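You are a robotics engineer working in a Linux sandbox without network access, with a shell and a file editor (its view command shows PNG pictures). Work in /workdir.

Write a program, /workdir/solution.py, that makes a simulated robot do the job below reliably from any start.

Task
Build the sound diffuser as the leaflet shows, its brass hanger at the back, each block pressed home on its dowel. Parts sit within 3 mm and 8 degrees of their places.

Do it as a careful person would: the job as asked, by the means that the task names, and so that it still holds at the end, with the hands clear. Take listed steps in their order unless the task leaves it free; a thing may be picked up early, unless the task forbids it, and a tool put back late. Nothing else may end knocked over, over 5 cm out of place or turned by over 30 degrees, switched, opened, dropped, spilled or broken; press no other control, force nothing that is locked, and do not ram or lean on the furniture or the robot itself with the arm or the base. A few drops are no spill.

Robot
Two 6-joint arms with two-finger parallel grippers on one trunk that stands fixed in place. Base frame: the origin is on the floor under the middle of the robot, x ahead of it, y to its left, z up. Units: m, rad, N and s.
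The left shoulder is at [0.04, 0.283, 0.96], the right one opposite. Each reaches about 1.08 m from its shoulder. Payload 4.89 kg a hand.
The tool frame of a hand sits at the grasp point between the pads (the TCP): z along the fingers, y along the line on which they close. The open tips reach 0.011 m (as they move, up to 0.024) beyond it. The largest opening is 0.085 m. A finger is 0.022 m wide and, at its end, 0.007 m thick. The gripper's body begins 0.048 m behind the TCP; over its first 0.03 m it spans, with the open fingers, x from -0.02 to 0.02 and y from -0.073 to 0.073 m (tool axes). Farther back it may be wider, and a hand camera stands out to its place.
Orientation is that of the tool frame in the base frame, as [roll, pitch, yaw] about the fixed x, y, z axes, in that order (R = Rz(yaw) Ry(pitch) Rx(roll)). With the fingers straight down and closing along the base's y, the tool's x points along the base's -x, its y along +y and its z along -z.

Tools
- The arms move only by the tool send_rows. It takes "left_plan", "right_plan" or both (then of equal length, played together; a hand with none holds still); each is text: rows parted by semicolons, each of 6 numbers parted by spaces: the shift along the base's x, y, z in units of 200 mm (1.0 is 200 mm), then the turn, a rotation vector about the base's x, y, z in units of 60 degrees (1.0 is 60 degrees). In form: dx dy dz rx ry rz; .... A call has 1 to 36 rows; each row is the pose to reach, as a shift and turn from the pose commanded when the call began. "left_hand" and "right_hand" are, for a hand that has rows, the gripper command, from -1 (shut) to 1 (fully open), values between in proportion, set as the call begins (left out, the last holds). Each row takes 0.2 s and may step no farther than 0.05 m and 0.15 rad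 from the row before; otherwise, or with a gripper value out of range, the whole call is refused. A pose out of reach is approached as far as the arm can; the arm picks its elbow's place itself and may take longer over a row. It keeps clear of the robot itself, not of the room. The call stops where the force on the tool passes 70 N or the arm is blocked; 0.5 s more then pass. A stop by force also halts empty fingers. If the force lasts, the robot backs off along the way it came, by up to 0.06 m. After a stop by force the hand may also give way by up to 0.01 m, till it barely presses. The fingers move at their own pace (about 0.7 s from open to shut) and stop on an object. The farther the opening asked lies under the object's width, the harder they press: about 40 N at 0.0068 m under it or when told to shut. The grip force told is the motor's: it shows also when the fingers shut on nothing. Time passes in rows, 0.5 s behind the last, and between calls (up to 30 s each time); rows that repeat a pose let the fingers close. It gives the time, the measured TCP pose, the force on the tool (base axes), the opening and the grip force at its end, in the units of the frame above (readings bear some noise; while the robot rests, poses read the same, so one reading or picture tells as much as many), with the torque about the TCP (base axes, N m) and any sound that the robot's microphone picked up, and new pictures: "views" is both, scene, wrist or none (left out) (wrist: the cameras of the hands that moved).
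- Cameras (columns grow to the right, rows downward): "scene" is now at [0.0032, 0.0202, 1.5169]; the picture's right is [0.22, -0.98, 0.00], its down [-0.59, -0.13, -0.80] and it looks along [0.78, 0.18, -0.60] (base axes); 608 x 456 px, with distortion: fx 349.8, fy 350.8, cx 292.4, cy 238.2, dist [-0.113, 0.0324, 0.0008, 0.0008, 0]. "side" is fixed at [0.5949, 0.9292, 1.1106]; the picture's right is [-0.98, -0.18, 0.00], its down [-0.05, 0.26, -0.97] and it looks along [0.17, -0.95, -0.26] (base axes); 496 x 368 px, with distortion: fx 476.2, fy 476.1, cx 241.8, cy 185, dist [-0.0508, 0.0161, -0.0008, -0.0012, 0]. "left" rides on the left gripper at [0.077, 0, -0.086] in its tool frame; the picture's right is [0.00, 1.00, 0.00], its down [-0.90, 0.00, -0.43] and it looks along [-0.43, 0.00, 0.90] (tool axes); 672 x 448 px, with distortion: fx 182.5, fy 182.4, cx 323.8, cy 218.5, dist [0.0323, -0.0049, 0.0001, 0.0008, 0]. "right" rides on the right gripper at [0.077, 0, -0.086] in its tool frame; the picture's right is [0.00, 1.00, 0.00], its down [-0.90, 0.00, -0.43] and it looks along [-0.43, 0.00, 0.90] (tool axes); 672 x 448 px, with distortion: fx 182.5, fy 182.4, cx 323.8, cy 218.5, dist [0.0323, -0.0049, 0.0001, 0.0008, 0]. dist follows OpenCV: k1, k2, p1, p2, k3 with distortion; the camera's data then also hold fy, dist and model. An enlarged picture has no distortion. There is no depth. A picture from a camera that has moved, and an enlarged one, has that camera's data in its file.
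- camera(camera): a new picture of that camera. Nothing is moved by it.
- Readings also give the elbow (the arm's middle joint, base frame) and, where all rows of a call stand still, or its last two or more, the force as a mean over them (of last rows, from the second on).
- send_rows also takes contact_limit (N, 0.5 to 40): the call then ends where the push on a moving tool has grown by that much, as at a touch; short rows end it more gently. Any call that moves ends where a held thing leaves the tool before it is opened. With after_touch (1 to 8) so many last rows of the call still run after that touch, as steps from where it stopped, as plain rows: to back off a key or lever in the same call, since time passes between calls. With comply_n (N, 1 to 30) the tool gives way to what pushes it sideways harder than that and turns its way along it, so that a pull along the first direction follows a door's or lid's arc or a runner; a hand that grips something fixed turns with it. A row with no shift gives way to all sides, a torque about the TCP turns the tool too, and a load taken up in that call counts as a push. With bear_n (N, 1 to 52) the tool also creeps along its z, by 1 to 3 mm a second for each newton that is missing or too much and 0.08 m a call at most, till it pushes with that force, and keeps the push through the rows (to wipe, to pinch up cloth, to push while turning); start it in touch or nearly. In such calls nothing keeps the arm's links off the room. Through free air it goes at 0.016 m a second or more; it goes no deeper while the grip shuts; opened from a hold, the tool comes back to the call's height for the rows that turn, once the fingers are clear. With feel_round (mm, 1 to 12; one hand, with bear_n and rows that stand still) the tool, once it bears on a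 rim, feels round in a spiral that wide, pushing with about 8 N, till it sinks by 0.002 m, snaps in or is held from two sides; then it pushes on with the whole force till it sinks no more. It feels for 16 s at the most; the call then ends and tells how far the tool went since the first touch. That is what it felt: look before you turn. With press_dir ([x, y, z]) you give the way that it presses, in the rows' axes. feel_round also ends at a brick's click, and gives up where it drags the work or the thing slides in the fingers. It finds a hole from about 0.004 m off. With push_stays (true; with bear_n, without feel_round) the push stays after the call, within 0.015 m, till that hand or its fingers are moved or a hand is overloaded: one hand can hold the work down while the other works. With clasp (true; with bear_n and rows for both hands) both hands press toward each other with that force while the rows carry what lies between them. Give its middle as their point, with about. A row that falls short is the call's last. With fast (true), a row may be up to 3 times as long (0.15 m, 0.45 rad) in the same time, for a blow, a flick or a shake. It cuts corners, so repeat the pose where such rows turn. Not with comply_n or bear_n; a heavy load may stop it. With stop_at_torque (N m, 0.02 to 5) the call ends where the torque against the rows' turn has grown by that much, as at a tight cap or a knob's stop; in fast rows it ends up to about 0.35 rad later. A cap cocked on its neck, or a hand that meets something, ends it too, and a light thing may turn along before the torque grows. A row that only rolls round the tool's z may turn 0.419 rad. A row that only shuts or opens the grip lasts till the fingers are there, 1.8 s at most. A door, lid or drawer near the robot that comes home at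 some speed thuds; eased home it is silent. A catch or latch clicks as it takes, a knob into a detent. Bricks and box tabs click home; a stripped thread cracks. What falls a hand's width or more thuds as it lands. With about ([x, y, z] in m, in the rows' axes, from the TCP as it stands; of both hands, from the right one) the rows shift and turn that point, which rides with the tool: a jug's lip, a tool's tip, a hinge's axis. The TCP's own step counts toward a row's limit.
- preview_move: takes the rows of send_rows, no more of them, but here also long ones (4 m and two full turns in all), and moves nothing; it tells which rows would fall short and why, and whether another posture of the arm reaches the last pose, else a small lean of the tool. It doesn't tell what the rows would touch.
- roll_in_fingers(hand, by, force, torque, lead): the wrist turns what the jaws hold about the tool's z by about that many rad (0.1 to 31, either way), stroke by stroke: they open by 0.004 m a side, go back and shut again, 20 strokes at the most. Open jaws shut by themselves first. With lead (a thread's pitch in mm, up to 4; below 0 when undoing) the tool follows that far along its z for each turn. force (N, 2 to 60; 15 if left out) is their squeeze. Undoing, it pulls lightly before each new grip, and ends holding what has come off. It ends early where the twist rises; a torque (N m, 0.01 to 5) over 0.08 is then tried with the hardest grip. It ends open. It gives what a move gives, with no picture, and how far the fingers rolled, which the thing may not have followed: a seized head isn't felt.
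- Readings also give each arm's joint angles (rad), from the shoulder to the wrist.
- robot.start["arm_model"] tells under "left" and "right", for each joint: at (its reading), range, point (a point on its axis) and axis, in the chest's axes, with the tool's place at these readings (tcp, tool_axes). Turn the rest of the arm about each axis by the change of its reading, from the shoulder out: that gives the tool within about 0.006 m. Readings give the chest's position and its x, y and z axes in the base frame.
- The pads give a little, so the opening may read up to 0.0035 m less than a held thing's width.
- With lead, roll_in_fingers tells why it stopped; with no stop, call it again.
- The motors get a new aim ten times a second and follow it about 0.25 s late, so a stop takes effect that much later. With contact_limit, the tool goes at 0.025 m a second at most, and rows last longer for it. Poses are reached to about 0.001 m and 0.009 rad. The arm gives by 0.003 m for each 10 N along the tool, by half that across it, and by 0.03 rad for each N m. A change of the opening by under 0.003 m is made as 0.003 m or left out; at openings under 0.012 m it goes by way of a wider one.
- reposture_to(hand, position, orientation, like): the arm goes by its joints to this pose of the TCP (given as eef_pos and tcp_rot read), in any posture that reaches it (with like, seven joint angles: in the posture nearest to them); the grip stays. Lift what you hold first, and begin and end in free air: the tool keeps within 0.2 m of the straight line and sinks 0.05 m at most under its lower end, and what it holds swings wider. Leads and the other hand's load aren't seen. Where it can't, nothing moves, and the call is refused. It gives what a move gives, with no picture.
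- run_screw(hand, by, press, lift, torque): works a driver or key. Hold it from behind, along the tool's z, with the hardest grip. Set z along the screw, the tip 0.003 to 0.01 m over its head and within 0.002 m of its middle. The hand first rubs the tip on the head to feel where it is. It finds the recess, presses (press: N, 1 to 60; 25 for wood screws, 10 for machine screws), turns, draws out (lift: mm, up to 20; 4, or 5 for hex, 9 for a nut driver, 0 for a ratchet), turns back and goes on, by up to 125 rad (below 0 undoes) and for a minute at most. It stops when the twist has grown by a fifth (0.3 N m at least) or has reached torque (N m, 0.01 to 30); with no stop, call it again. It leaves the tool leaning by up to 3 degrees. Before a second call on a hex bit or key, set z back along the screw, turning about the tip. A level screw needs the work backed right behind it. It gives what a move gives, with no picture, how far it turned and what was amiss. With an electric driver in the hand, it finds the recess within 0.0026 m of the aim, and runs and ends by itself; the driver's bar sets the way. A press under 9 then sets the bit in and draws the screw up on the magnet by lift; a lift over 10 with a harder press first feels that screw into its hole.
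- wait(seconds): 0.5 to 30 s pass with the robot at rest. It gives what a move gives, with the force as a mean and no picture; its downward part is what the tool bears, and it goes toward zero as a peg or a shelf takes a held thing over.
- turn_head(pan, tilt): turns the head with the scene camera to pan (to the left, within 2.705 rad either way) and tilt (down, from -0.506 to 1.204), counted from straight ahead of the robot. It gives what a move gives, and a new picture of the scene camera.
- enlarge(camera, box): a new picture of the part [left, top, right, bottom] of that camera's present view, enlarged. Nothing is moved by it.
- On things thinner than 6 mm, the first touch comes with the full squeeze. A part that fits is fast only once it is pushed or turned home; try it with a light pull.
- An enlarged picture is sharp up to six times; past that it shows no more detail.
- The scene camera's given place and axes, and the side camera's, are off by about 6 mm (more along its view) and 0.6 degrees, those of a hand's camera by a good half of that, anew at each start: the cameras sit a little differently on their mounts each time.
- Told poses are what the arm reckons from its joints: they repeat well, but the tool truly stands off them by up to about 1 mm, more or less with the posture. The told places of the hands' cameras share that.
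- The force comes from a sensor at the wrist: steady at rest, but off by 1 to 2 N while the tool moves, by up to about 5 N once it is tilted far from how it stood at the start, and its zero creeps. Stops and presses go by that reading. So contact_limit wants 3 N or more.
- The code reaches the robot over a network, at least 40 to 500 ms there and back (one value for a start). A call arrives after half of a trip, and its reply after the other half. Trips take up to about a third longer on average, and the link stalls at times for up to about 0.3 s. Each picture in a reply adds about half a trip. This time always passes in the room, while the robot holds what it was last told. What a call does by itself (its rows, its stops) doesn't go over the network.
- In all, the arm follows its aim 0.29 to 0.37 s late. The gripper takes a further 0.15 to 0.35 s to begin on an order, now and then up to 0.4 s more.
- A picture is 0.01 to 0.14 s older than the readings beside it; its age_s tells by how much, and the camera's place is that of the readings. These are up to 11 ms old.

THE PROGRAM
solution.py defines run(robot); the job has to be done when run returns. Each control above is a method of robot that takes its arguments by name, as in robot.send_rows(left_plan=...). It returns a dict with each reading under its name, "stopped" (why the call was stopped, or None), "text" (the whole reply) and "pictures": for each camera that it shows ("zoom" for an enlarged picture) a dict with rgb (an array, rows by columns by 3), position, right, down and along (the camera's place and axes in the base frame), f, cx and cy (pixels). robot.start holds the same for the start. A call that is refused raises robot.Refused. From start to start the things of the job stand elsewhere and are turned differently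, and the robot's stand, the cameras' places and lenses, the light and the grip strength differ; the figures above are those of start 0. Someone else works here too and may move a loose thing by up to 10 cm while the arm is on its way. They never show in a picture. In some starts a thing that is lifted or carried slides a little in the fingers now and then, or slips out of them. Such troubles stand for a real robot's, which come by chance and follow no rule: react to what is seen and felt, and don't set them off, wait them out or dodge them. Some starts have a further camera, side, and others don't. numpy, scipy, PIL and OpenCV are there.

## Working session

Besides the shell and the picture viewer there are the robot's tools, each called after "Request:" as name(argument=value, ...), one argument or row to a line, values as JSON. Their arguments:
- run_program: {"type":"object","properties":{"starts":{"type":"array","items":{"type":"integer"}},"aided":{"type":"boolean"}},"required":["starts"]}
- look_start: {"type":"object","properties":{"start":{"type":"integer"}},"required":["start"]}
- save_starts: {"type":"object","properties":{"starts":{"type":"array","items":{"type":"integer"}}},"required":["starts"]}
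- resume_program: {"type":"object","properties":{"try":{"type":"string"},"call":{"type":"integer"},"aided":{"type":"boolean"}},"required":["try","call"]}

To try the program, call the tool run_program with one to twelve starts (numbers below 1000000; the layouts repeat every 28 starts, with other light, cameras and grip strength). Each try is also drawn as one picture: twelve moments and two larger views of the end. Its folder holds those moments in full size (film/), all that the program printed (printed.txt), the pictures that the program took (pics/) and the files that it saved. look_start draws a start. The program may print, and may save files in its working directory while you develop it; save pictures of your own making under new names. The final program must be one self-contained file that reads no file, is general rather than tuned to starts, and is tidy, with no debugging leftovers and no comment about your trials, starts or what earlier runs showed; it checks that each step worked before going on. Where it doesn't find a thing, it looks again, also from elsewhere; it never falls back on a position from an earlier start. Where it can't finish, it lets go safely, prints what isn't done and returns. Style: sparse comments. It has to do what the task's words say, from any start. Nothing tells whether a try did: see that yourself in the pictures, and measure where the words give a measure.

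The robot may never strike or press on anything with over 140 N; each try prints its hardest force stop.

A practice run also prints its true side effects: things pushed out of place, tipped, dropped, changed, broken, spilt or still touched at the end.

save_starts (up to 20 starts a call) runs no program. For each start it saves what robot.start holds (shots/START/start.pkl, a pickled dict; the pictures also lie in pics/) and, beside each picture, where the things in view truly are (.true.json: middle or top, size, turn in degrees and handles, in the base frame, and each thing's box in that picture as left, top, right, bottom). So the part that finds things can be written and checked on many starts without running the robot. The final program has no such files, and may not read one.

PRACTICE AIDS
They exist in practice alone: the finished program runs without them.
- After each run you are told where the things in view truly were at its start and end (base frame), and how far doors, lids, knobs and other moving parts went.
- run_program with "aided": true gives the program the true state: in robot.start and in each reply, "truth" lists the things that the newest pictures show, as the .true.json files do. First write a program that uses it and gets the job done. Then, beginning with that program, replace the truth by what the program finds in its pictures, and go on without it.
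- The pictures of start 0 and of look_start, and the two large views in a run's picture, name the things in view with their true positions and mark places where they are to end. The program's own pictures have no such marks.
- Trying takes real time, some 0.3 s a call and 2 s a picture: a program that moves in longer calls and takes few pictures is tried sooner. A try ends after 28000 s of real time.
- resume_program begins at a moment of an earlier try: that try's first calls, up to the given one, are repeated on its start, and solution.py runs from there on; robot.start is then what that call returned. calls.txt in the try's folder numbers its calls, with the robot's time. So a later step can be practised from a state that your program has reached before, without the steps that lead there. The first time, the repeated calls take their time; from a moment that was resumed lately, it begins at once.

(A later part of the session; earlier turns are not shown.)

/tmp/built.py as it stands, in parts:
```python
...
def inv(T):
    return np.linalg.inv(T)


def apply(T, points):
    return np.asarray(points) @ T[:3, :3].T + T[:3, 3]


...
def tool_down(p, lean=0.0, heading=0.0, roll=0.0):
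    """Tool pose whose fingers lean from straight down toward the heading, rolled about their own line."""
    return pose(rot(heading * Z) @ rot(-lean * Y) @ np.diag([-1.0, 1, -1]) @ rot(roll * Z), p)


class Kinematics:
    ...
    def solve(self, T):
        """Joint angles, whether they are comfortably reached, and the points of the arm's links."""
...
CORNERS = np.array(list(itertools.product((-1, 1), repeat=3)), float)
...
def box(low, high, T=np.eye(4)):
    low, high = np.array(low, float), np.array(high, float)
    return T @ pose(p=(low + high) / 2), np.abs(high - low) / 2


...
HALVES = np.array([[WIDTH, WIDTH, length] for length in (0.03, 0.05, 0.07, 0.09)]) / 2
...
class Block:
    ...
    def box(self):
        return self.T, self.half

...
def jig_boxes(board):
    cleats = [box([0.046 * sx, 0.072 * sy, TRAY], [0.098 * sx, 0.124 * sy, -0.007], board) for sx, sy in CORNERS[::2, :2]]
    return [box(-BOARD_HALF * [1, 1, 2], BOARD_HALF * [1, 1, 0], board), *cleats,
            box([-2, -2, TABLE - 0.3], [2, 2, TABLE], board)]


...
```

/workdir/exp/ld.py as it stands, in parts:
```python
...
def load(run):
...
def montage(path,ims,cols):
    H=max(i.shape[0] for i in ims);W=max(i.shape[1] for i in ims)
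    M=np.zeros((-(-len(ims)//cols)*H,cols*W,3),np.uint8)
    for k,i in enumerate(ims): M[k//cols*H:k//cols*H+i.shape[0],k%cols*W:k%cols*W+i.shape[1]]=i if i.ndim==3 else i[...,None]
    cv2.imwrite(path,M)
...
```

```bash
cd /workdir; cat parts/e_blocks.py; cat parts/x_exp.py; cat exp/ld.py; cat exp/e5.py
```

```text
NAMES = ("red", "natural", "teal", "brown")
WIDTH = 0.038
HALVES = np.array([[WIDTH, WIDTH, length] for length in (0.03, 0.05, 0.07, 0.09)]) / 2
OUTLINES = [box_segments(half) for half in HALVES]
EDGES, EDGE_FACES = box_segments(np.ones(3), 0.6)
FACE_NORMALS = np.repeat(np.vstack([np.eye(3), -np.eye(3)]), 4, axis=0)
FACE_POINTS = np.array([n + 0.6 * c * (n == 0) for n in FACE_NORMALS[::4] for c in CORNERS if c @ n > 0])
FLIP = pose(rot(np.pi * X))


class Block:
    """A block's z axis runs from its hole to its blind end."""

    def __init__(self, kind, T):
        self.kind, self.T, self.half = kind, T, HALVES[kind]
        self.certainty = 0.0
        self.slot = None

    @property
    def box(self):
        return self.T, self.half

    @property
    def place(self):
        return self.T[:3, 3]

    def corners(self, margin=0.0):
        return apply(self.T, CORNERS * (self.half + margin))

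    def seek_hole(self, views, boxes):
        """Weighs what the views show of the two end faces, and turns the frame to suit."""
        for view in views:
            self.certainty += hole_vote(view, self.T, self.half, boxes) - hole_vote(view, self.T @ FLIP, self.half, boxes)
        if self.certainty < 0:
            self.T, self.certainty = self.T @ FLIP, -self.certainty


def hole_vote(view, T, half, boxes):
    """Above zero where the view shows a hole in the face at -z, below zero where it shows none."""
    grid = np.stack(np.meshgrid(*[np.linspace(-0.011, 0.011, 23)] * 2, [-half[2]]), -1)[:, :, 0]
    radius, points = np.linalg.norm(grid[..., :2], axis=-1), apply(T, grid)
    square = -T[:3, 2] @ unit(view.eye - points[11, 11])
    sharp = square * view.f / np.linalg.norm(view.eye - points[11, 11])
    if square < 0.22 or sharp < 300 or not view.sees(points[radius < 0.011][::5], boxes).all():
        return 0.0
    patch = cv2.GaussianBlur(view.sample(view.project(points)).mean(-1), (0, 0), 1)
    ring = (radius > 0.007) & (radius < 0.011)
    rest = patch - grid @ np.linalg.lstsq(grid[ring], patch[ring], rcond=None)[0]
    middle, around = (np.sqrt(np.mean(rest[part] ** 2)) / (patch[ring].mean() + 3) for part in (radius < 0.005, ring))
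    if middle > 0.105:
        return float(np.clip(middle / around - 2.8, 0, 2))
    return -float(np.clip((0.085 - middle) / 0.025, 0, 2) * np.clip(square / 0.4, 0, 1) ** 2)


def outline(view, kind, T, boxes):
    """The pieces of a block's edges that the view sees, in the block's frame and in the room."""
    segments, normals = OUTLINES[kind]
    local = segments[facing(segments, normals, apply(inv(T), view.eye)).max(1) > 0.12]
    local = local[view.sees(apply(T, local.mean(1)), boxes)]
    return view, local, apply(T, local)


def evidence(views, T, kinds, boxes=()):
    """For many block poses: the share of edges seen, the share of the right colour, and how much shows."""
    R, half = T[:, :3, :3], HALVES[kinds][:, None]
    sums = np.zeros((4, len(T)))
    for view in views:
        at = np.nonzero(view.inside(view.project(T[:, :3, 3]), -80))[0]
        eye = (view.eye - T[at, None, :3, 3]) @ R[at]
        for row, points, normals in ((0, EDGES.mean(1), EDGE_FACES), (2, FACE_POINTS, FACE_NORMALS[:, None])):
            points = points * half[at]
            i, j = np.nonzero(dot(normals, unit(eye - points)[:, :, None]).max(-1) > 0.15)
            world = dot(R[at[i]], points[i, j, None]) + T[at[i], :3, 3]
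            seen = view.sees(world, boxes)
            i, j, world = at[i[seen]], j[seen], world[seen]
            if row == 0:
                value = view.edginess(world, dot(R[i], unit(EDGES[j, 1] - EDGES[j, 0])[:, None]))
            else:
                value = view.sample(view.project(world), view.tint)[np.arange(len(i)), kinds[i]]
            sums[row:row + 2] += np.bincount(i, value, len(T)), np.bincount(i, minlength=len(T))
    return sums[0] / (sums[1] + 4), sums[2] / (sums[3] + 1), sums[1]


def space_lines(views, floor, boxes):
    """Straight edges that two views agree on and the others don't speak against, with their colours."""
    lines, tints = [np.zeros((0, 2, 3))], [np.zeros((0, 4), bool)]
    for a, b in itertools.combinations(views, 2):
        base = b.eye - a.eye
        if np.linalg.norm(base) < 0.04:
            continue
        rays_a, rays_b = (v.strokes[0] @ v.T[:3, :3].T for v in (a, b))
        planes_a, planes_b = (unit(np.cross(rays[:, 0], rays[:, 1])) for rays in (rays_a, rays_b))
        i, j = np.nonzero((a.strokes[1] @ b.strokes[1].T) & (np.abs(planes_a @ planes_b.T) < 0.985))
        depth = (planes_b[j] @ base)[:, None] / (dot(rays_a[i], planes_b[j, None]) + 1e-12)
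        ends = a.eye + depth[..., None] * rays_a[i]
        keep = np.all((depth > 0.03) & (ends[..., 2] > floor - 0.004) & (ends[..., 2] < floor + 0.16), axis=1)
        i, j, ends = i[keep], j[keep], ends[keep]
        depth = -(planes_a[i] @ base)[:, None] / (dot(rays_b[j], planes_a[i, None]) + 1e-12)
        along, length = unit(ends[:, 1] - ends[:, 0]), np.linalg.norm(ends[:, 1] - ends[:, 0], axis=1)
        other = np.sort(dot(b.eye + depth[..., None] * rays_b[j] - ends[:, :1], along[:, None]), axis=1)
        low, high = np.maximum(other[:, 0], 0), np.minimum(other[:, 1], length)
        whole = np.maximum(other[:, 1], length) - np.minimum(other[:, 0], 0)
        keep = (high - low > 0.014) & (high - low > 0.55 * whole) & (whole < 0.1) & (depth.min(1) > 0.03)
        lines.append((ends[:, :1] + np.stack([low, high], 1)[..., None] * along[:, None])[keep])
        tints.append((a.strokes[1][i] & b.strokes[1][j])[keep])
    lines, tints = np.concatenate(lines), np.concatenate(tints)
    points = np.einsum("sk,nkd->nsd", [[0.8, 0.2], [0.5, 0.5], [0.2, 0.8]], lines)
    along, support = unit(lines[:, 1] - lines[:, 0]), np.zeros(len(lines))
    for view in views:
        support += ((view.edginess(points, along[:, None]) - 0.3) * view.sees(points, boxes)).mean(1)
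    support *= np.sqrt(np.linalg.norm(lines[:, 1] - lines[:, 0], axis=1))
    order = np.argsort(-support)[:np.sum(support > 0)]
    key = np.round(np.hstack([lines.mean(1) / 0.004, np.abs(along) * 4, tints]))[order]
    order = order[np.sort(np.unique(key, axis=0, return_index=True)[1])][:2500]
    return lines[order], tints[order]


def guess_blocks(lines, tints, floor):
    """Every block pose that has two of the lines as edges at one corner."""
    along, middle = unit(lines[:, 1] - lines[:, 0]), lines.mean(1)
    i, j = np.nonzero(np.triu((np.abs(along @ along.T) < 0.12) & (tints @ tints.T)))
    offset, third = middle[j] - middle[i], unit(np.cross(along[i], along[j]))
    to_a, to_b = -dot(offset, along[i]), dot(offset, along[j])
    halves = np.linalg.norm(lines[:, 1] - lines[:, 0], axis=1) / 2
    spans = np.stack([np.abs(to_a) + halves[i], np.abs(to_b) + halves[j], 0 * to_a], 1)
    keep = ((np.abs(dot(offset, third)) < 0.003) & (np.abs(to_a) > halves[i] - 0.003) & (np.abs(to_b) > halves[j] - 0.003)
            & (spans.max(1) < 0.095))
    a, b = along[i] * np.sign(to_a)[:, None], along[j] * np.sign(to_b)[:, None]
    corner = (middle[i] + middle[j] - np.abs(to_a)[:, None] * a - np.abs(to_b)[:, None] * b) / 2
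    plus, minus = unit(a + b), unit(a - b)
    poses, kinds = [], []
    for kind, long, side in itertools.product(range(4), range(3), (1, -1)):
        size = 2 * np.roll(HALVES[kind], long + 1)
        at = keep & tints[i, kind] & tints[j, kind] & np.all(spans < size + 0.004, axis=1)
        axes = np.stack([unit(plus[at] + minus[at]), unit(plus[at] - minus[at]), side * third[at]], 1)
        centre = corner[at] + size / 2 @ axes
        z, x = axes[:, long], axes[:, long - 1]
        lowest = centre[:, 2] - np.abs(axes[..., 2]) @ size / 2
        poses.append(pose(np.stack([x, np.cross(z, x), z], -1), centre)[(lowest > floor - 0.005) & (lowest < floor + 0.125)])
        kinds.append(np.full(len(poses[-1]), kind))
    poses, kinds = np.concatenate(poses), np.concatenate(kinds)
    key = np.round(np.column_stack([kinds, poses[:, :3, 3] / 0.003, np.abs(poses[:, :3, 2]) * 8]))
    first = np.unique(key, axis=0, return_index=True)[1]
    return poses[first], kinds[first]


def fit_block(views, kind, T, boxes, prior=(0.003, 0.003, 0.003, 0.06, 0.06, 0.06), reaches=(0.003, 0.002, 0.0012)):
    views = [view for view in views if view.inside(view.project(T[:3, 3]), -80)]
    x, _, share = fit_edges(lambda x: [outline(view, kind, nudged(T, x), boxes) for view in views],
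                            lambda x, view, points: view.project(apply(nudged(T, x), points)),
                            np.zeros(6), prior, reaches)
    return nudged(T, x), share


def find_blocks(views, floor, solids, known, wanted):
    """Up to the wanted number of each kind of block, apart from the solids and the known blocks."""
    found, wanted = [], list(wanted)
    boxes = solids + [block.box for block in known]
    poses, kinds = guess_blocks(*space_lines(views, floor, boxes), floor)
    for bar in (0.6, 0.5, 0.42):
        keep = (clearance((poses, HALVES[kinds]), boxes) > -0.005) & (np.take(wanted, kinds) > 0)
        poses, kinds = poses[keep], kinds[keep]
        edges, colour, count = evidence(views, poses, kinds, boxes)
        merit = edges * colour * count / (count + 15)
        for i in np.argsort(-merit)[:np.sum(merit > 0.6 * bar)]:
            kind = kinds[i]
            if wanted[kind] and abs(clearance((poses[i:i + 1], HALVES[kind]), boxes)[0]) < 0.005:
                T = fit_block(views, kind, poses[i], boxes)[0]
                edge, tint, shown = (part[0] for part in evidence(views, T[None], kinds[i:i + 1], boxes))
                if edge * tint * shown / (shown + 15) > bar:
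                    found.append(Block(kind, T))
                    boxes = boxes + [found[-1].box]
                    wanted[kind] -= 1
    for block in found:
        block.seek_hole(views, [box for box in boxes if box[0] is not block.T])
    return found
import pickle
LOG=[]
class Rec:
    def __init__(s,robot):
        s.r=robot; s.start=robot.start; s.Refused=robot.Refused; s.last=robot.start
        LOG.append(('start',{},robot.start))
    def __getattr__(s,n):
        f=getattr(s.r,n)
        def g(**k):
            r=f(**k); LOG.append((n,k,r))
            if 'left_eef_pos' in r: s.last=r
            return r
        return g
def save():
    pickle.dump(LOG,open('log.pkl','wb'))
def tcp(r,h):
    return pose(Rotation.from_euler('xyz',r[h+'_tcp_rot']).as_matrix(),r[h+'_eef_pos'])
class XArm:
    def __init__(s,robot,h):
        s.r=robot;s.h=h;s.aim=tcp(robot.start,h)
    def rows(s,goals,step=0.045,turn=0.14):
        out=[];A=s.aim
        for B in goals:
            d,a=gap(A,B);n=max(1,int(np.ceil(max(d/step,a/turn))))
            out+=[between(A,B,(i+1)/n) for i in range(n)];A=B
        return out
    def go(s,*goals,step=0.045,grip=None,**k):
        R=s.rows(goals,step)
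        if grip is not None: k[s.h+'_hand']=float(np.clip(grip/0.0425-1,-1,1))
        for i in range(0,len(R),18):
            P=R[i:i+18]
            txt=";".join(" ".join(f"{v:.5f}" for v in np.r_[(T[:3,3]-s.aim[:3,3])/0.2,rotvec(T[:3,:3]@s.aim[:3,:3].T)/(np.pi/3)]) for T in P)
            r=s.r.send_rows(**{s.h+'_plan':txt},**k)
            s.aim=P[-1]
            M=tcp(r,s.h)
            print(s.h,'t',r['clock'],'pos',np.round(M[:3,3],4),'err mm',np.round((M[:3,3]-s.aim[:3,3])*1e3,1),'mrad',np.round(rotvec(M[:3,:3]@s.aim[:3,:3].T)*1e3,1),'F',r[s.h+'_force'],'M',r[s.h+'_moment'],'open',r[s.h+'_opening'],r[s.h+'_grip_force'],r['stopped'],{a:b for a,b in r.items() if 'sound' in a})
            if r['stopped']:
                s.aim=M;break
        return r
    def zoom(s,box):
        return s.r.enlarge(camera=s.h,box=box)['pictures']['zoom']
import pickle,sys,time
import numpy as np
np.set_printoptions(precision=4,suppress=True,linewidth=170)
def build(*names):
    src=''.join(open(f'/workdir/parts/{n}.py').read() for n in names)
    open('/tmp/built.py','w').write(src)
    g={};exec(compile(src,'/tmp/built.py','exec'),g);return g
import glob,os
def allparts(): return sorted(os.path.basename(f)[:-3] for f in glob.glob('/workdir/parts/[a-w]_*.py'))
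G=build(*allparts());globals().update({k:v for k,v in G.items() if not k.startswith('__')})
CEN={0:(.89,.05),1:(.94,.05),2:(.89,.1),3:(.94,.05),4:(.94,.1),5:(.89,-.05),6:(.89,.1),7:(.94,0),8:(.94,.15),9:(.94,0),10:(.89,.05),11:(.94,0),12:(.94,.1),13:(.94,.15),14:(.89,-.05),15:(.89,0),16:(.94,.1),17:(.89,.1),18:(.94,-.05),19:(.94,.05),20:(.89,.05),21:(.94,.1),22:(.94,0),23:(.89,0),24:(.89,.05),25:(.89,.15),26:(.89,.1),27:(.89,0)}
STARTS=[0,4,5,8,13,18,22,25]
class Replay:
    def __init__(s,L): s.start=L[0][2]
    def enlarge(s,**k): return s.next
def load(run):
    L=pickle.load(open(f'/workdir/runs/{run}/log.pkl','rb'))
    r=Replay(L);b=Body(r);V=[]
    for n,k,rep in L:
        if 'left_eef_pos' in rep:
            for h in b.hands: h.read(rep)
        if n=='enlarge':
            r.next=rep;h={'left':b.hands[0],'right':b.hands[1]}.get(k['camera'])
            V.append(b.look(h,frame=k['box']))
    return b,V,L
def bgr(im): return np.clip(im[...,::-1],0,255).astype(np.uint8).copy()
def draw(im,view,segs,col=(0,255,0),k=1):
    for a,b in view.project(np.asarray(segs)):
        if max(abs(a).max(),abs(b).max())<5000: cv2.line(im,tuple(((a+.5)*k*16-8).astype(int)),tuple(((b+.5)*k*16-8).astype(int)),col,1,cv2.LINE_AA,4)
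def montage(path,ims,cols):
    H=max(i.shape[0] for i in ims);W=max(i.shape[1] for i in ims)
    M=np.zeros((-(-len(ims)//cols)*H,cols*W,3),np.uint8)
    for k,i in enumerate(ims): M[k//cols*H:k//cols*H+i.shape[0],k%cols*W:k%cols*W+i.shape[1]]=i if i.ndim==3 else i[...,None]
    cv2.imwrite(path,M)
def loadcal(s):
    B,M=pickle.load(open('/workdir/exp/cal.pkl','rb'))[s]
    b,V,L=load(f'008_start{s}')
    for v in V: v.T=v.told@M[v.hand.name if v.hand else 'scene']
    return b,V,L,B
CEN={0:(.89,.05),1:(.94,.05),2:(.89,.1),3:(.94,.05),4:(.94,.1),5:(.89,-.05),6:(.89,.1),7:(.94,0),8:(.94,.15),9:(.94,0),10:(.89,.05),11:(.94,0),12:(.94,.1),13:(.94,.15),14:(.89,-.05),15:(.89,0),16:(.94,.1),17:(.89,.1),18:(.94,-.05),19:(.94,.05),20:(.89,.05),21:(.94,.1),22:(.94,0),23:(.89,0),24:(.89,.05),25:(.89,.15),26:(.89,.1),27:(.89,0)}
def offsets(truth):
    import os
    return np.array([*CEN[int(os.getcwd().split('start')[-1])],.745])
SURVEY=[((-0.08,0.14,0.20),0.1,0,0),((-0.04,0.38,0.22),0,0,0),((0.02,0.30,0.21),0.15,0,-np.pi/2),((-0.24,0.26,0.15),0.6,-0.9,np.pi),((-0.14,0.20,0.19),0.0,0,np.pi/2)]
def survey_pose(h,c,spec):
    p,lean,head,roll=spec
    for back in np.arange(0,.2,.01):
        T=tool_down(c+np.multiply(p,[1,h.side,1])-back*X,lean,head*h.side,roll*h.side)
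        if h.kin.solve(T)[1]: return T,back
    return None,None
def run(robot):
    robot=Rec(robot); b=Body(robot)
    c=offsets(robot.start['truth']);print(c)
    b.send({h:thin_out(h.aim,h.swing(h.aim,tool_down([.76,.45*h.side,1.05]))) for h in b.hands})
    b.look(None,np.array([[x,y,.75] for x in (.6,1.1) for y in (-.45,.45)]))
    b.look(None,c+CORNERS*[.04,.22,.15]+[.2,0,.13])
    for dy in (-.27,0,.27): b.look(None,c+CORNERS*[.17,.16,.03]+[-.08,dy,.03])
    for spec in SURVEY:
        P={h:survey_pose(h,c,spec)[0] for h in b.hands}
        b.send({h:thin_out(h.aim,h.swing(h.aim,T)) for h,T in P.items() if T is not None})
        for h in b.hands: b.look(h,frame=[152,0,496,230])
    print(robot.last['clock'])
    save()
```

View /workdir/start0/pics/000_scene.png

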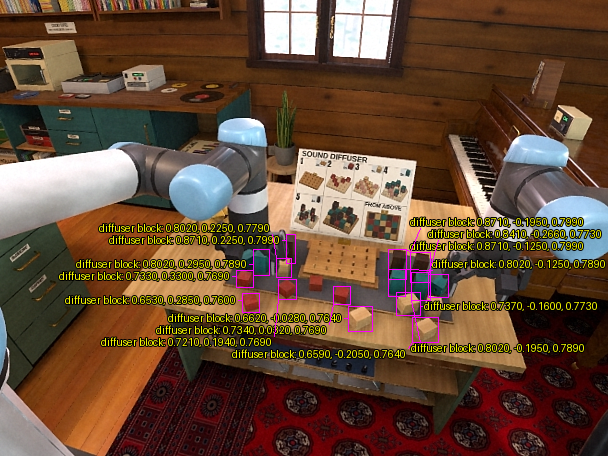

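```bash
cd /workdir; ls exp runs; cat exp/cal.py exp/det.py exp/bench.py; cat pr.sh; nproc; free -g; python3 -c "
import pickle,numpy as np
np.set_printoptions(precision=3,suppress=True,linewidth=170)
W=pickle.load(open('exp/world.pkl','rb'))
print(type(W), W.keys() if isinstance(W,dict) else len(W))
w=W[0]
print(type(w))
"
```

```text
exp:
bench.py
cal.pkl
cal.py
det.pkl
det.py
e1.py
e2.py
e3.py
e4.py
e5.py
ld.py
t.py
t_kin.py
ut.py
world.pkl

runs:
003_start0
004_start0
005_start0
006_start0
007_start1
007_start2
007_start3
007_start4
007_start5
007_start6
008_start0
008_start13
008_start18
008_start22
008_start25
008_start4
008_start5
008_start8
import sys;sys.path.insert(0,'/workdir/exp')
from ld import *
out={}
for s in STARTS:
    b,V,L=load(f'008_start{s}');t=time.process_time()
    tr=np.r_[CEN[s],.772]
    def e(T): return np.round((T[:3,3]-tr)*1e3,1),np.round(rotvec(T[:3,:3])*1e3,1)
    T,sc=spot_board(V[0],np.array([.85,0,.76]))
    T1,cov,n=fit_board(V[3],T,np.repeat([.03,.02],3),.008,.06)
    print(s,'scene',*e(T),round(sc,2),*e(T1),round(n),round(time.process_time()-t,1))
    S=[(V[3],T1,cov)]
    T0,cov,n=fit_board(V[11],pose(p=T1[:3,3]),np.repeat([.02,.02],3),.02,.06);print('   hand',*e(T0),round(n))
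    ns=[]
    for v in V[5:]:
        T1,cov,n=fit_board(v,pose(p=T0[:3,3]),np.repeat([.01,.01],3),.012,.02)
        ns.append(round(n))
        if n>30: S.append((v,T1,cov))
    B,M=calibrate(S,T0,.772)
    print('   =>',ns,*e(B),[np.round(np.r_[m[:3,3],rotvec(m[:3,:3])]*1e3,1) for m in M.values()],round(time.process_time()-t,1))
    out[s]=(B,{(h.name if h else 'scene'):m for h,m in M.items()})
    print('   resid',[np.round(((v.T@inv(v.told@M[v.hand])@B)[:3,3]-T[:3,3])*1e3,1) for v,T,c in S])
pickle.dump(out,open('/workdir/exp/cal.pkl','wb'))
import sys;sys.path.insert(0,'/workdir/exp')
from ld import *
out={}
for s in [int(a) for a in sys.argv[1:]] or STARTS:
    b,V,L,B=loadcal(s);t=time.process_time()
    views=V[2:]
    solids=[(shifted(B,-.009*Z),BOARD_HALF)]
    fl=B[2,3]-.027
    ln,ti=space_lines(views,fl,solids);t1=time.process_time()-t
    P,K=guess_blocks(ln,ti,fl);t2=time.process_time()-t
    t=time.process_time()
    F=find_blocks(views,fl,solids,[],[5]*4)
    print(s,'strokes',sum(len(v.strokes[0]) for v in views),'lines',len(ln),'hyp',len(P),'t',round(t1,1),round(t2,1),round(time.process_time()-t,1),'found',np.bincount([f.kind for f in F]))
    err=[]
    for tr in L[0][2]['truth']:
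        f=min(F,key=lambda f:np.linalg.norm(f.place-tr['centre']))
        err.append((f.place-tr['centre'])*1e3)
        if np.linalg.norm(err[-1])>2.5 or abs(f.half[2]*2-tr['size'][2])>.001: print('   off',tr['centre'],tr['size'][2],f.kind,np.round(err[-1],1))
    ev=[np.array(evidence(views,f.T[None],np.array([f.kind]),solids+[g.box for g in F if g is not f]))[:,0] for f in F]
    print('   err mean',np.round(np.mean(err,0),1),'sd',np.round(np.std(err,0),1),'min ev',np.round(np.min(ev,0),2),'worst merits',np.round(np.sort([e[0]*e[1]*e[2]/(e[2]+15) for e in ev])[:4],2))
    out[s]=[(f.kind,f.T) for f in F]
if len(sys.argv)==1: pickle.dump(out,open('/workdir/exp/det.pkl','wb'))
import sys;sys.path.insert(0,'/workdir/exp')
from ld import *
det=pickle.load(open('exp/det.pkl','rb'))
ims=[];out={}
for s in STARTS:
    b,V,L,B=loadcal(s);views=V[2:];t=time.process_time()
    F=[Block(*d) for d in det[s]]
    for f in F: f.seek_hole(views,jig_boxes(B)+[g.box for g in F if g is not f])
    pl=[read_plan(v) for v in V[:2]]
    print(s,[None if p is None else ''.join('RNTD'[k] for k in p) for p in pl],hanger_at_back(V[2:],B),round(time.process_time()-t,1),'unsure',[(f.kind,round(f.certainty,1),round(f.T[2,2],1)) for f in F if f.certainty<2 or f.T[2,2]<-.7])
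    low,high,wall,cl=measure_bench([V[0]]+V[2:5],B,[(f.T,f.half+.003) for f in F]+jig_boxes(B)[:5])
    print('   ',low,high,[np.round(np.r_[(inv(B)@T)[:3,3]-h,(inv(B)@T)[:3,3]+h],3)[[0,1,4]] for T,h in [wall]+cl],round(time.process_time()-t,1))
    out[s]=dict(B=B,blocks=[(f.kind,f.T,f.certainty) for f in F],low=low,high=high,wall=wall,clutter=cl)
    if s==0:
        for v in (V[3],V[5],V[11]):
            im=bgr(v.image)
            for T,h in jig_boxes(B)[:5]+[box([*low,TABLE],[*high,TRAY],B)]: draw(im,v,apply(T,box_segments(h,.02)[0]))
            ims.append(im)
pickle.dump(out,open('exp/world.pkl','wb'))
montage('pics/m.png',ims,3)
#!/bin/bash
# print the newest run's output
d=$(ls -d /workdir/runs/* | sort -V | tail -1); echo $d; cat $d/printed.txt
2
               total        used        free      shared  buff/cache   available
Mem:               3           0           3           0           0           3
Swap:              0           0           0
<class 'dict'> dict_keys([0, 4, 5, 8, 13, 18, 22, 25])
<class 'dict'>
```

```bash
cd /workdir; cat > exp/plot.py <<'EOF'
import sys;sys.path.insert(0,'/workdir/exp')
from ld import *
COL=[(40,40,220),(150,200,230),(160,150,20),(30,60,100)]
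def topview(B,blocks,low=None,high=None,extra=(),k=900,size=(380,800)):
    im=np.full((*size,3),245,np.uint8)
    def px(p):
        q=apply(inv(B),p); return np.stack([size[1]/2-q[...,1]*k,size[0]*0.3-q[...,0]*k],-1).astype(np.int32)
    def hull(T,h,col,th=-1):
        cv2.drawContours(im,[cv2.convexHull(px(apply(T,CORNERS*h)))],0,col,th)
    if low is not None: hull(*box([*low,0],[*high,0],B),(200,200,200))
    for T,h in jig_boxes(B)[:5]: hull(T,h,(120,170,200),1)
    for i,(kind,T,*r) in sorted(enumerate(blocks),key=lambda e:e[1][1][2,3]):
        hull(T,HALVES[kind],COL[kind]); hull(T,HALVES[kind],(0,0,0),1)
        if abs(T[2,2])<.9 or T[2,2]<0: cv2.circle(im,tuple(px(apply(T,-HALVES[kind][2]*Z))),4,(0,255,0),-1)
        cv2.putText(im,str(i),tuple(px(T[:3,3])+[-6,4]),0,.4,(255,255,255) if kind!=1 else (0,0,0),1)
    for T,h in extra: hull(T,h,(255,0,255),1)
    return im
if __name__=='__main__':
    W=pickle.load(open('/workdir/exp/world.pkl','rb'))
    ims=[]
    for s,w in W.items():
        im=topview(w['B'],w['blocks'],w['low'],w['high'],[w['wall']]+w['clutter']);cv2.putText(im,f"{s} {w['B'][:2,3].round(2)}",(5,370),0,.6,(0,0,0),1);ims.append(im)
    montage('/workdir/pics/m.png',ims,2)
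EOF
python3 exp/plot.py
```

```text
(no output)
```

View /workdir/pics/m.png

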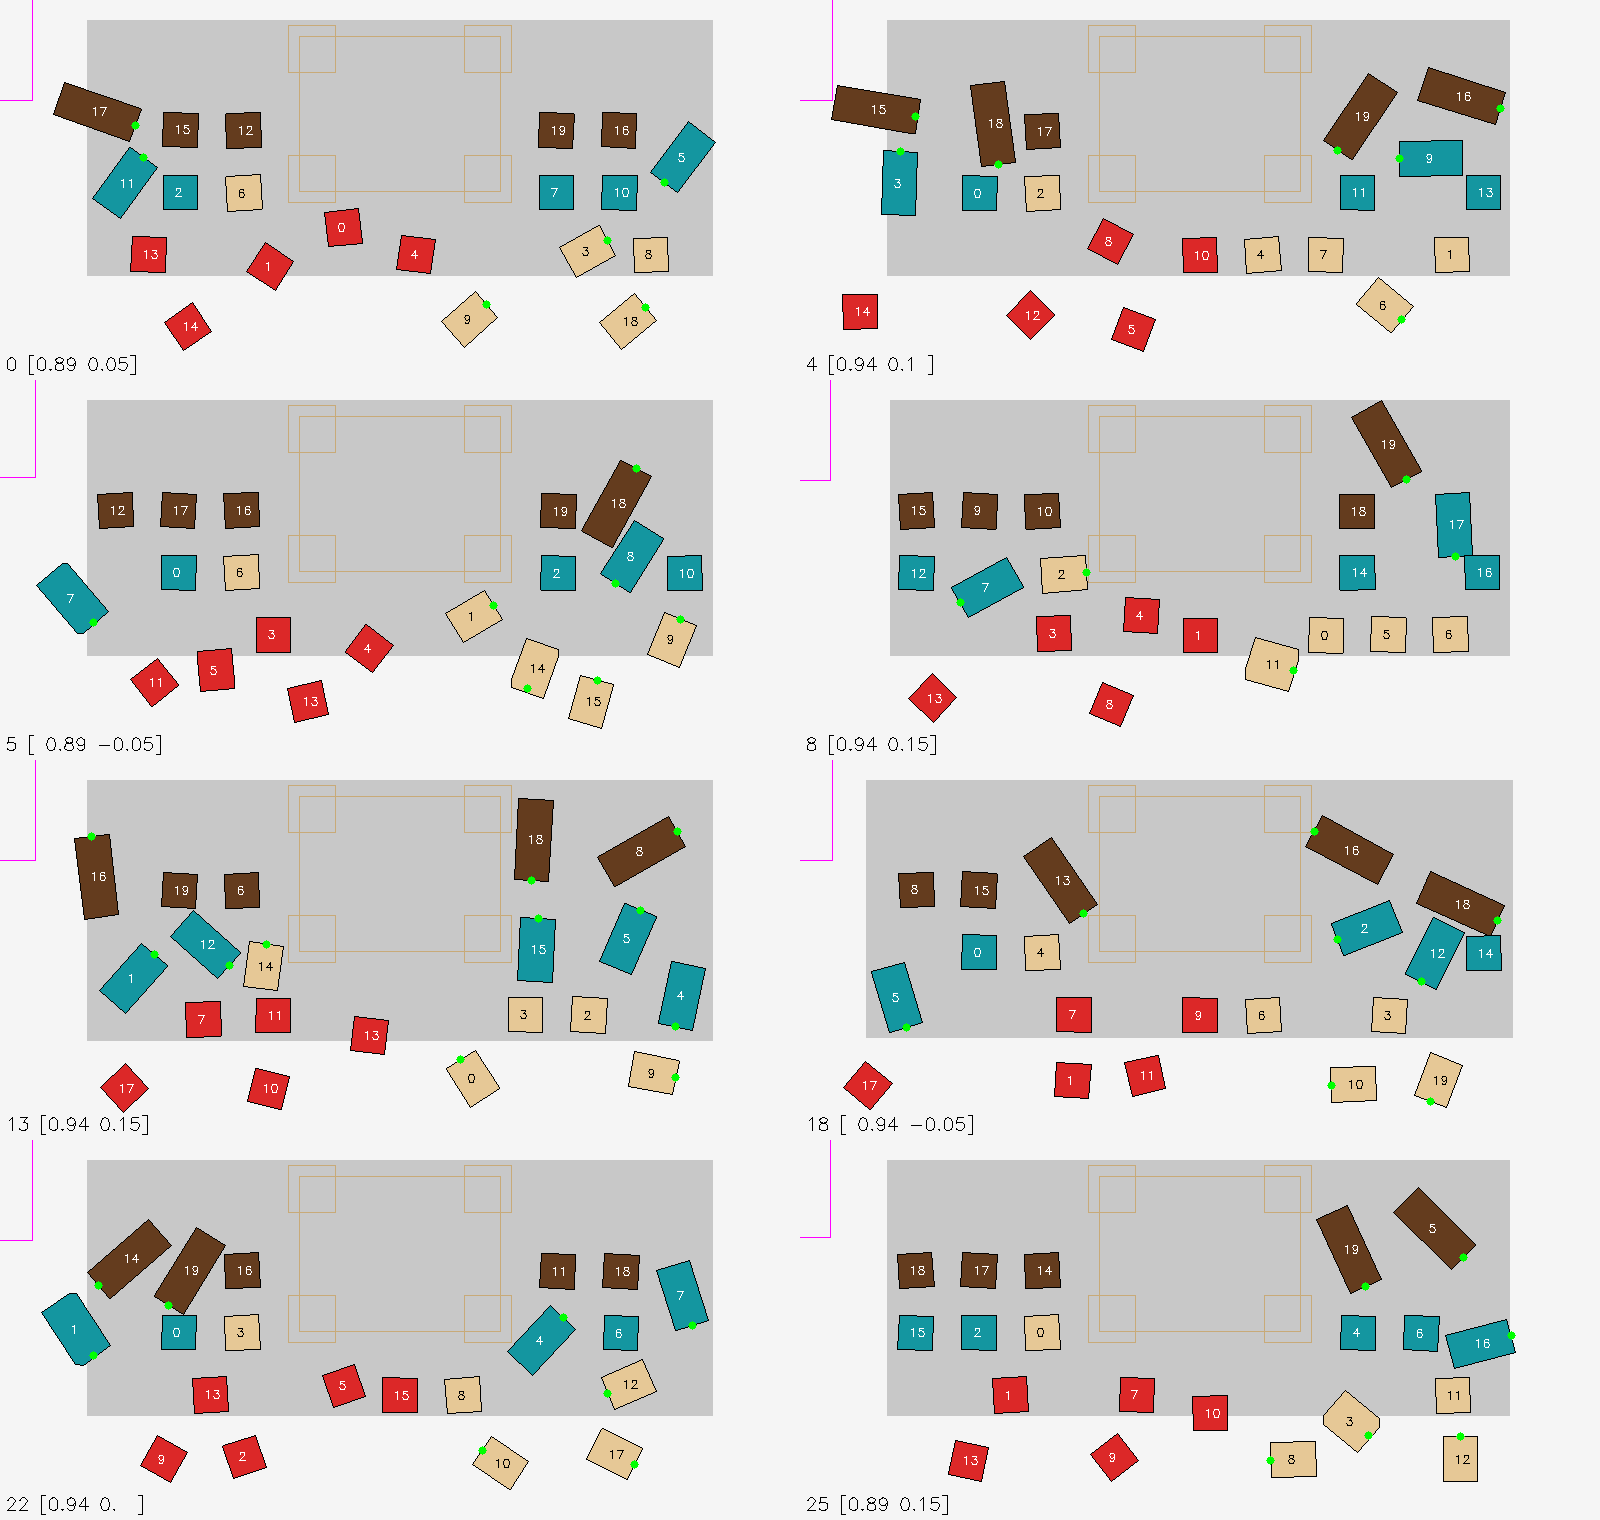

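```bash
cd /workdir; python3 - <<'EOF'
import sys;sys.path.insert(0,'exp')
from ld import *
b,V,L=load('008_start0')
for h in b.hands:
    print(h.kin.range.T, h.kin.at, h.kin.upper,h.kin.fore,h.kin.hand,h.kin.side,h.kin.offset,h.kin.fore_side,h.kin.base)
    for lean,head,roll in [(0,0,0),(.7,0,0),(.7,0,np.pi),(.7,.3,np.pi),(.7,-.3,np.pi),(.7,1.57,np.pi),(.7,-1.57,np.pi),(.7,3.14,np.pi),(1.2,0,np.pi)]:
        print(lean,head,roll,*h.kin.solve(tool_down([.8,.1*h.side,.8],lean,head,roll))[:2])
print([ (n,list(k)) for n,k,r in L[:8]])
print(L[1][2]['text'])
print(L[1][2].keys())
EOF
ls runs/006_start0; cat runs/006_start0/printed.txt | tail -40; cat exp/e3.py | head -80
```

```text
[[-2.9671 -1.6581  0.0349 -1.1519 -2.9671 -3.0543]
 [ 2.9671  1.9548  2.8623  4.7648  2.9671  3.0543]] [0.1454 0.01   1.8396 1.8497 1.5708 0.145 ] 0.42502137139323976 0.39203179101058216 0.24203113679093685 -0.13397249827317514 0.09998089955408129 -0.007044113296947016 [0.0601 0.42   0.9599]
0 0 0 [0.2408 0.9346 1.0857 2.0201 1.5709 0.2412] True
0.7 0 0 [0.2982 0.8868 1.5796 3.1441 1.7616 0.2313] True
0.7 0 3.141592653589793 [ 0.2982  0.8868  1.5796  3.1441  1.7616 -2.9103] True
0.7 0.3 3.141592653589793 [ 0.3602  0.911   1.495   2.9927  1.9773 -2.6053] True
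0.7 -0.3 3.141592653589793 [0.2264 0.8702 1.6254 3.1942 1.5237 3.0856] False
0.7 1.57 3.141592653589793 [ 0.4183  1.1948  0.6299  1.4951  2.2004 -1.0447] True
0.7 -1.57 3.141592653589793 [0.0401 0.9094 1.3179 2.2619 0.8716 1.6248] True
0.7 3.14 3.141592653589793 [ 0.2016  1.4684 -0.0001  0.7781  1.4423  0.1542] False
1.2 0 3.141592653589793 [ 0.3331  1.1129  1.5759  3.8691  1.8809 -3.0167] False
[[-2.9671 -1.6581  0.0349 -1.1519 -2.9671 -3.0543]
 [ 2.9671  1.9548  2.8623  4.7648  2.9671  3.0543]] [ 0.1393 -0.0084  1.8096  1.801   1.5699  0.1377] 0.4250153686065699 0.3920500861208495 0.24200400749785256 0.13404759364131416 0.099989358593664 0.007019610004530647 [ 0.0597 -0.42    0.9599]
0 0 0 [0.2416 0.9356 1.0842 2.0196 1.5709 0.241 ] True
0.7 0 0 [0.299  0.8875 1.5785 3.1436 1.7615 0.2311] True
0.7 0 3.141592653589793 [ 0.299   0.8875  1.5785  3.1436  1.7615 -2.9105] True
0.7 0.3 3.141592653589793 [0.2272 0.8709 1.6243 3.1937 1.5237 3.0854] False
0.7 -0.3 3.141592653589793 [ 0.3609  0.9117  1.4938  2.9923  1.9772 -2.6056] True
0.7 1.57 3.141592653589793 [0.041  0.9102 1.3166 2.2613 0.8716 1.6247] True
0.7 -1.57 3.141592653589793 [ 0.419   1.1961  0.6277  1.4943  2.2005 -1.045 ] True
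0.7 3.14 3.141592653589793 [ 0.2019  1.4687 -0.0001  0.7785  1.4407  0.1561] False
1.2 0 3.141592653589793 [ 0.3338  1.1134  1.5748  3.8685  1.8807 -3.0169] False
[('start', []), ('send_rows', ['left_plan', 'right_plan']), ('enlarge', ['camera', 'box']), ('enlarge', ['camera', 'box']), ('enlarge', ['camera', 'box']), ('enlarge', ['camera', 'box']), ('enlarge', ['camera', 'box']), ('send_rows', ['left_plan', 'right_plan'])]
clock: 2.6
left_eef_pos: [0.7596, 0.4505, 1.0498]
left_tcp_rot: [-3.14, 0.0, -3.142]
left_force: [0.1, 0.0, 0.0]
left_moment: [0.0, 0.01, 0.0]
left_opening: 0.0852
left_grip_force: 0.1
left_joint angles: [-0.236, 0.483, 0.0, 1.199, 1.682, 1.571, -0.237]
left_elbow: [0.2539, 0.4591, 1.336]
right_eef_pos: [0.7603, -0.4502, 1.05]
right_tcp_rot: [3.14, 0.0, -3.14]
right_force: [-0.1, 0.0, 0.1]
right_moment: [-0.01, -0.02, -0.01]
right_opening: 0.0852
right_grip_force: 0.0
right_joint angles: [-0.236, 0.487, 0.0, 1.196, 1.681, 1.569, -0.237]
right_elbow: [0.255, -0.4601, 1.336]
left joints allow a turn about the tool's z of: [2.793, -3.142]
right joints allow a turn about the tool's z of: [3.142, -2.793]
chest position: [-0.0, -0.0, 0.9599]
chest axes: [[1.0, 0.0, 0.0], [0.0, 1.0, 0.0], [0.0, 0.0, 1.0]]
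head pan, tilt: [0.223, 0.649]
dict_keys(['stopped', 'text', 'clock', 'left_eef_pos', 'left_tcp_rot', 'left_force', 'left_moment', 'left_opening', 'left_grip_force', 'left_joint angles', 'left_elbow', 'right_eef_pos', 'right_tcp_rot', 'right_force', 'right_moment', 'right_opening', 'right_grip_force', 'right_joint angles', 'right_elbow', "left joints allow a turn about the tool's z of", "right joints allow a turn about the tool's z of", 'chest position', 'chest axes', 'head pan, tilt', 'truth', 'pictures'])
calls.txt
film
film.png
log.pkl
pics
printed.txt
solution.py
OFF [0.003, 0]
left t 40.6 pos [0.8223 0.0498 0.8223] err mm [ 0.  -0.2 -0.3] mrad [ 2.7 -1.9 -0.7] F [-0.7, 0.2, 0.1] M [-0.03, -0.07, -0.04] open 0.0381 39.9 None {}
left t 42.2 pos [0.8221 0.0497 0.8165] err mm [-0.2 -0.3  3.9] mrad [ 1.2 -4.9 -1. ] F [-1.3, 1.3, 7.2] M [-0.06, -0.01, -0.1] open 0.0381 40.1 None {}
left t 43.4 pos [0.822  0.0497 0.8165] err mm [-0.3 -0.3  8.9] mrad [  1.2 -11.9   1. ] F [-3.0, 2.3, 15.5] M [-0.03, -0.01, -0.09] open 0.0381 40.0 None {}
left t 44.6 pos [0.8223 0.0499 0.8226] err mm [ 0.  -0.1  0. ] mrad [ 1.2 -1.9 -3. ] F [-0.5, 0.7, 0.6] M [-0.06, -0.03, -0.11] open 0.0381 40.1 None {}
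OFF [-0.002, 0]
left t 45.6 pos [0.817  0.0499 0.8225] err mm [-0.3 -0.1 -0.1] mrad [ 2.7 -1.9 -1.7] F [-0.6, 0.6, 0.5] M [-0.05, -0.01, -0.07] open 0.0381 39.1 None {}
left t 47.2 pos [0.8177 0.0496 0.8152] err mm [ 0.4 -0.4  2.6] mrad [ 1.2 -8.9 -1. ] F [0.7, 0.7, 4.3] M [-0.05, -0.11, -0.07] open 0.0381 39.8 None {}
left t 48.5 pos [0.8181 0.0503 0.8085] err mm [0.8 0.3 0.9] mrad [ 1.2 -6.9 -1. ] F [2.2, 0.9, 2.0] M [-0.07, -0.07, -0.09] open 0.0381 40.2 None {}
left t 49.7 pos [0.8169 0.0498 0.8228] err mm [-0.4 -0.2  0.2] mrad [ 2.7 -1.9 -0.7] F [-0.7, 0.6, 0.2] M [-0.06, -0.07, -0.1] open 0.0381 40.2 None {}
OFF [-0.003, 0]
left t 50.7 pos [0.8161 0.0499 0.8231] err mm [-0.2 -0.1  0.5] mrad [ 2.7 -1.9 -0.7] F [-1.0, 0.8, 0.5] M [-0.08, -0.08, -0.11] open 0.0381 39.0 None {}
left t 52.3 pos [0.817  0.0496 0.8151] err mm [ 0.7 -0.4  2.5] mrad [ 1.2 -8.9 -1. ] F [0.6, 1.0, 4.0] M [-0.08, -0.1, -0.09] open 0.0381 39.9 None {}
left t 53.5 pos [0.8175 0.0498 0.8142] err mm [ 1.2 -0.2  6.6] mrad [ -1.2 -17.9  -1. ] F [2.4, -0.7, 10.9] M [-0.09, -0.28, -0.09] open 0.0381 39.9 None {}
left t 54.9 pos [0.8161 0.0503 0.8225] err mm [-0.2  0.3 -0.1] mrad [ 2.7 -1.9 -1.7] F [-1.1, 0.7, 0.5] M [-0.06, -0.07, -0.09] open 0.0381 39.5 None {}
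PRESS
left t 55.9 pos [0.8192 0.0496 0.8228] err mm [-0.1 -0.4  0.2] mrad [ 2.7 -1.9 -1.7] F [-0.8, 0.8, 0.4] M [-0.09, -0.06, -0.1] open 0.0381 39.4 None {}
left t 57.9 pos [0.819  0.0499 0.8066] err mm [-0.3 -0.1  0. ] mrad [ 1.2  0.1 -2. ] F [-2.3, 0.7, 1.5] M [-0.08, 0.02, -0.09] open 0.0381 40.2 None {}
     [{'name': 'diffuser block', 'centre': [0.83, 0.05, 0.791], 'size': [0.038, 0.038, 0.03], 'yaw': 90.0, 'tilt': 0, 'foot_top_z': [0.776, 0.806]}]
left t 59.5 pos [0.819  0.0501 0.8038] err mm [-0.3  0.1  5.2] mrad [-0.5 -6.9 -2.4] F [-1.5, 1.2, 9.7] M [-0.1, -0.02, -0.1] open 0.0381 39.6 None {}
     [{'name': 'diffuser block', 'centre': [0.83, 0.05, 0.788], 'size': [0.038, 0.038, 0.03], 'yaw': 90.0, 'tilt': 0, 'foot_top_z': [0.773, 0.803]}]
left t 61.2 pos [0.8187 0.05   0.8025] err mm [-0.6  0.  11.9] mrad [ -0.4 -17.9   1.6] F [-4.8, 2.6, 21.1] M [-0.05, -0.16, -0.08] open 0.0381 40.1 None {}
   EXTRA {'heard': 'snap'}
     [{'name': 'diffuser block', 'centre': [0.83, 0.05, 0.787], 'size': [0.038, 0.038, 0.03], 'yaw': 90.0, 'tilt': 0, 'foot_top_z': [0.772, 0.802]}]
left t 62.8 pos [0.8186 0.05   0.8022] err mm [-0.7  0.  17.6] mrad [ -1.2 -25.9   1. ] F [-5.4, 3.4, 30.8] M [-0.02, -0.25, -0.08] open 0.0381 40.2 None {}
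     [{'name': 'diffuser block', 'centre': [0.83, 0.05, 0.787], 'size': [0.038, 0.038, 0.03], 'yaw': 90.0, 'tilt': 0, 'foot_top_z': [0.772, 0.802]}]
left t 64.4 pos [0.8192 0.0499 0.7961] err mm [-0.1 -0.1 17.5] mrad [ -0.4 -29.9   1.6] F [-4.9, 3.1, 30.2] M [0.03, -0.25, -0.08] open 0.0381 39.8 None {}
     [{'name': 'diffuser block', 'centre': [0.83, 0.05, 0.787], 'size': [0.038, 0.038, 0.03], 'yaw': 90.0, 'tilt': 0, 'foot_top_z': [0.772, 0.802]}]
left t 66.0 pos [0.8191 0.0499 0.7961] err mm [-0.2 -0.1 23.5] mrad [ -1.2 -31.9   1. ] F [-7.3, 4.7, 41.2] M [0.06, -0.14, -0.1] open 0.0381 39.5 None {}
     [{'name': 'diffuser block', 'centre': [0.83, 0.05, 0.787], 'size': [0.038, 0.038, 0.03], 'yaw': 90.0, 'tilt': 0, 'foot_top_z': [0.772, 0.802]}]
left t 67.4 pos [0.8191 0.0499 0.796 ] err mm [-0.2 -0.1 27.4] mrad [ -1.1 -34.9   2. ] F [-8.2, 5.5, 48.4] M [0.09, -0.08, -0.1] open 0.0381 40.4 None {}
     [{'name': 'diffuser block', 'centre': [0.83, 0.05, 0.787], 'size': [0.038, 0.038, 0.03], 'yaw': 90.0, 'tilt': 0, 'foot_top_z': [0.772, 0.802]}]
PULL
left t 70.2 pos [0.82   0.05   0.8007] err mm [ 0.7  0.  -1.9] mrad [1.2 7.1 1. ] F [-0.1, 0.5, -4.3] M [-0.06, 0.21, -0.02] open 0.0381 39.6 None {}
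left t 71.4 pos [0.8199 0.0501 0.805 ] err mm [ 0.6  0.1 -1.6] mrad [4.3 7.1 1.6] F [2.0, 0.6, -5.5] M [0.02, 0.22, 0.0] open 0.0381 39.6 None {}
left t 72.6 pos [0.8194 0.0497 0.8092] err mm [ 0.1 -0.3 -1.4] mrad [ 2.8  9.1 -0.7] F [-0.9, 0.6, -4.6] M [0.01, 0.28, -0.03] open 0.0381 39.8 None {}
left t 73.8 pos [0.8197 0.0497 0.8131] err mm [ 0.4 -0.3 -1.5] mrad [ 1.2  9.1 -2. ] F [-0.8, 0.3, -5.0] M [-0.02, 0.22, -0.05] open 0.0381 40.1 None {}
left t 75.0 pos [0.8193 0.0499 0.8169] err mm [ 0.  -0.1 -1.7] mrad [ 2.8  9.1 -0.7] F [-1.1, 0.6, -4.7] M [-0.06, 0.21, -0.07] open 0.0381 40.0 None {}
left t 76.2 pos [0.8193 0.0499 0.8222] err mm [ 0.  -0.1 -0.4] mrad [-2.8  0.1 -2.3] F [-1.1, 0.6, -4.5] M [-0.04, 0.23, -0.08] open 0.0381 40.1 None {}
left t 77.4 pos [0.8187 0.0499 0.8284] err mm [-0.6 -0.1 -0.2] mrad [-2.8  0.1 -0.3] F [-0.7, 0.5, -4.6] M [-0.04, 0.28, -0.09] open 0.0381 39.3 None {}
def tip(w): return 0.011+np.sqrt(0.0575**2-(0.037-(0.0854-w)/2)**2)-0.044
def run(robot):
    robot=Rec(robot)
    L,R=XArm(robot,'left'),XArm(robot,'right')
    R.go(tool_down([0.65,-0.35,1.12]))
    lean=np.radians(40)
    B=pose(rot(np.radians(-8)*Z),[0.734,0.032,0.769])
    G=tool_down([0.004,0,0.015-0.017],lean,0,np.pi)
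    G=shifted(G,-tip(0.038)*G[:3,2])
    L.go(tool_down([0.70,0.05,0.95],0.5,0,np.pi/2),shifted(B@G,0.08*Z),grip=0.056)
    L.go(B@G,step=0.02)
    L.go(L.aim,grip=0)
    L.go(shifted(L.aim,0.07*Z),step=0.02)
    P=pose(np.eye(3),[0.83,0.05,0.772+0.015])@G
    L.go(shifted(P,0.02*Z))
    base=set(robot.last.keys())
    def show(r):
        ex=[k for k in r if k not in base and 'allow' not in k]
        if ex: print('   EXTRA',{k:r[k] for k in ex})
    for off in ([0,0.001],[0,0.002],[0,0.003],[0,0.004],[0.002,0],[0.003,0],[-.002,0],[-.003,0]):
        print('OFF',off)
        Q=shifted(P,[*off,0])
        L.go(shifted(Q,0.02*Z))
        for h in (0.010,0.005):
            r=L.go(shifted(Q,h*Z),step=0.003);show(r)
        L.go(shifted(Q,0.02*Z),step=0.01)
    print('PRESS')
    L.go(shifted(P,0.02*Z))
    for h in (0.004,-0.004,-0.012,-0.018,-0.024,-0.030,-0.034):
        r=L.go(shifted(P,h*Z),step=0.003);show(r)
        print('    ',[t for t in robot.camera(camera='left')['truth'] if abs(t['centre'][0]-.83)<.01 and abs(t['centre'][1]-.05)<.01])
        if r['left_force'][2]>58 or r['stopped']:break
    print('PULL')
    for h in (0.0,0.004,0.008,0.012,0.016,0.02,0.026):
        r=L.go(shifted(P,h*Z),step=0.004);show(r)
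    L.zoom([200,100,450,330])
    save()
```

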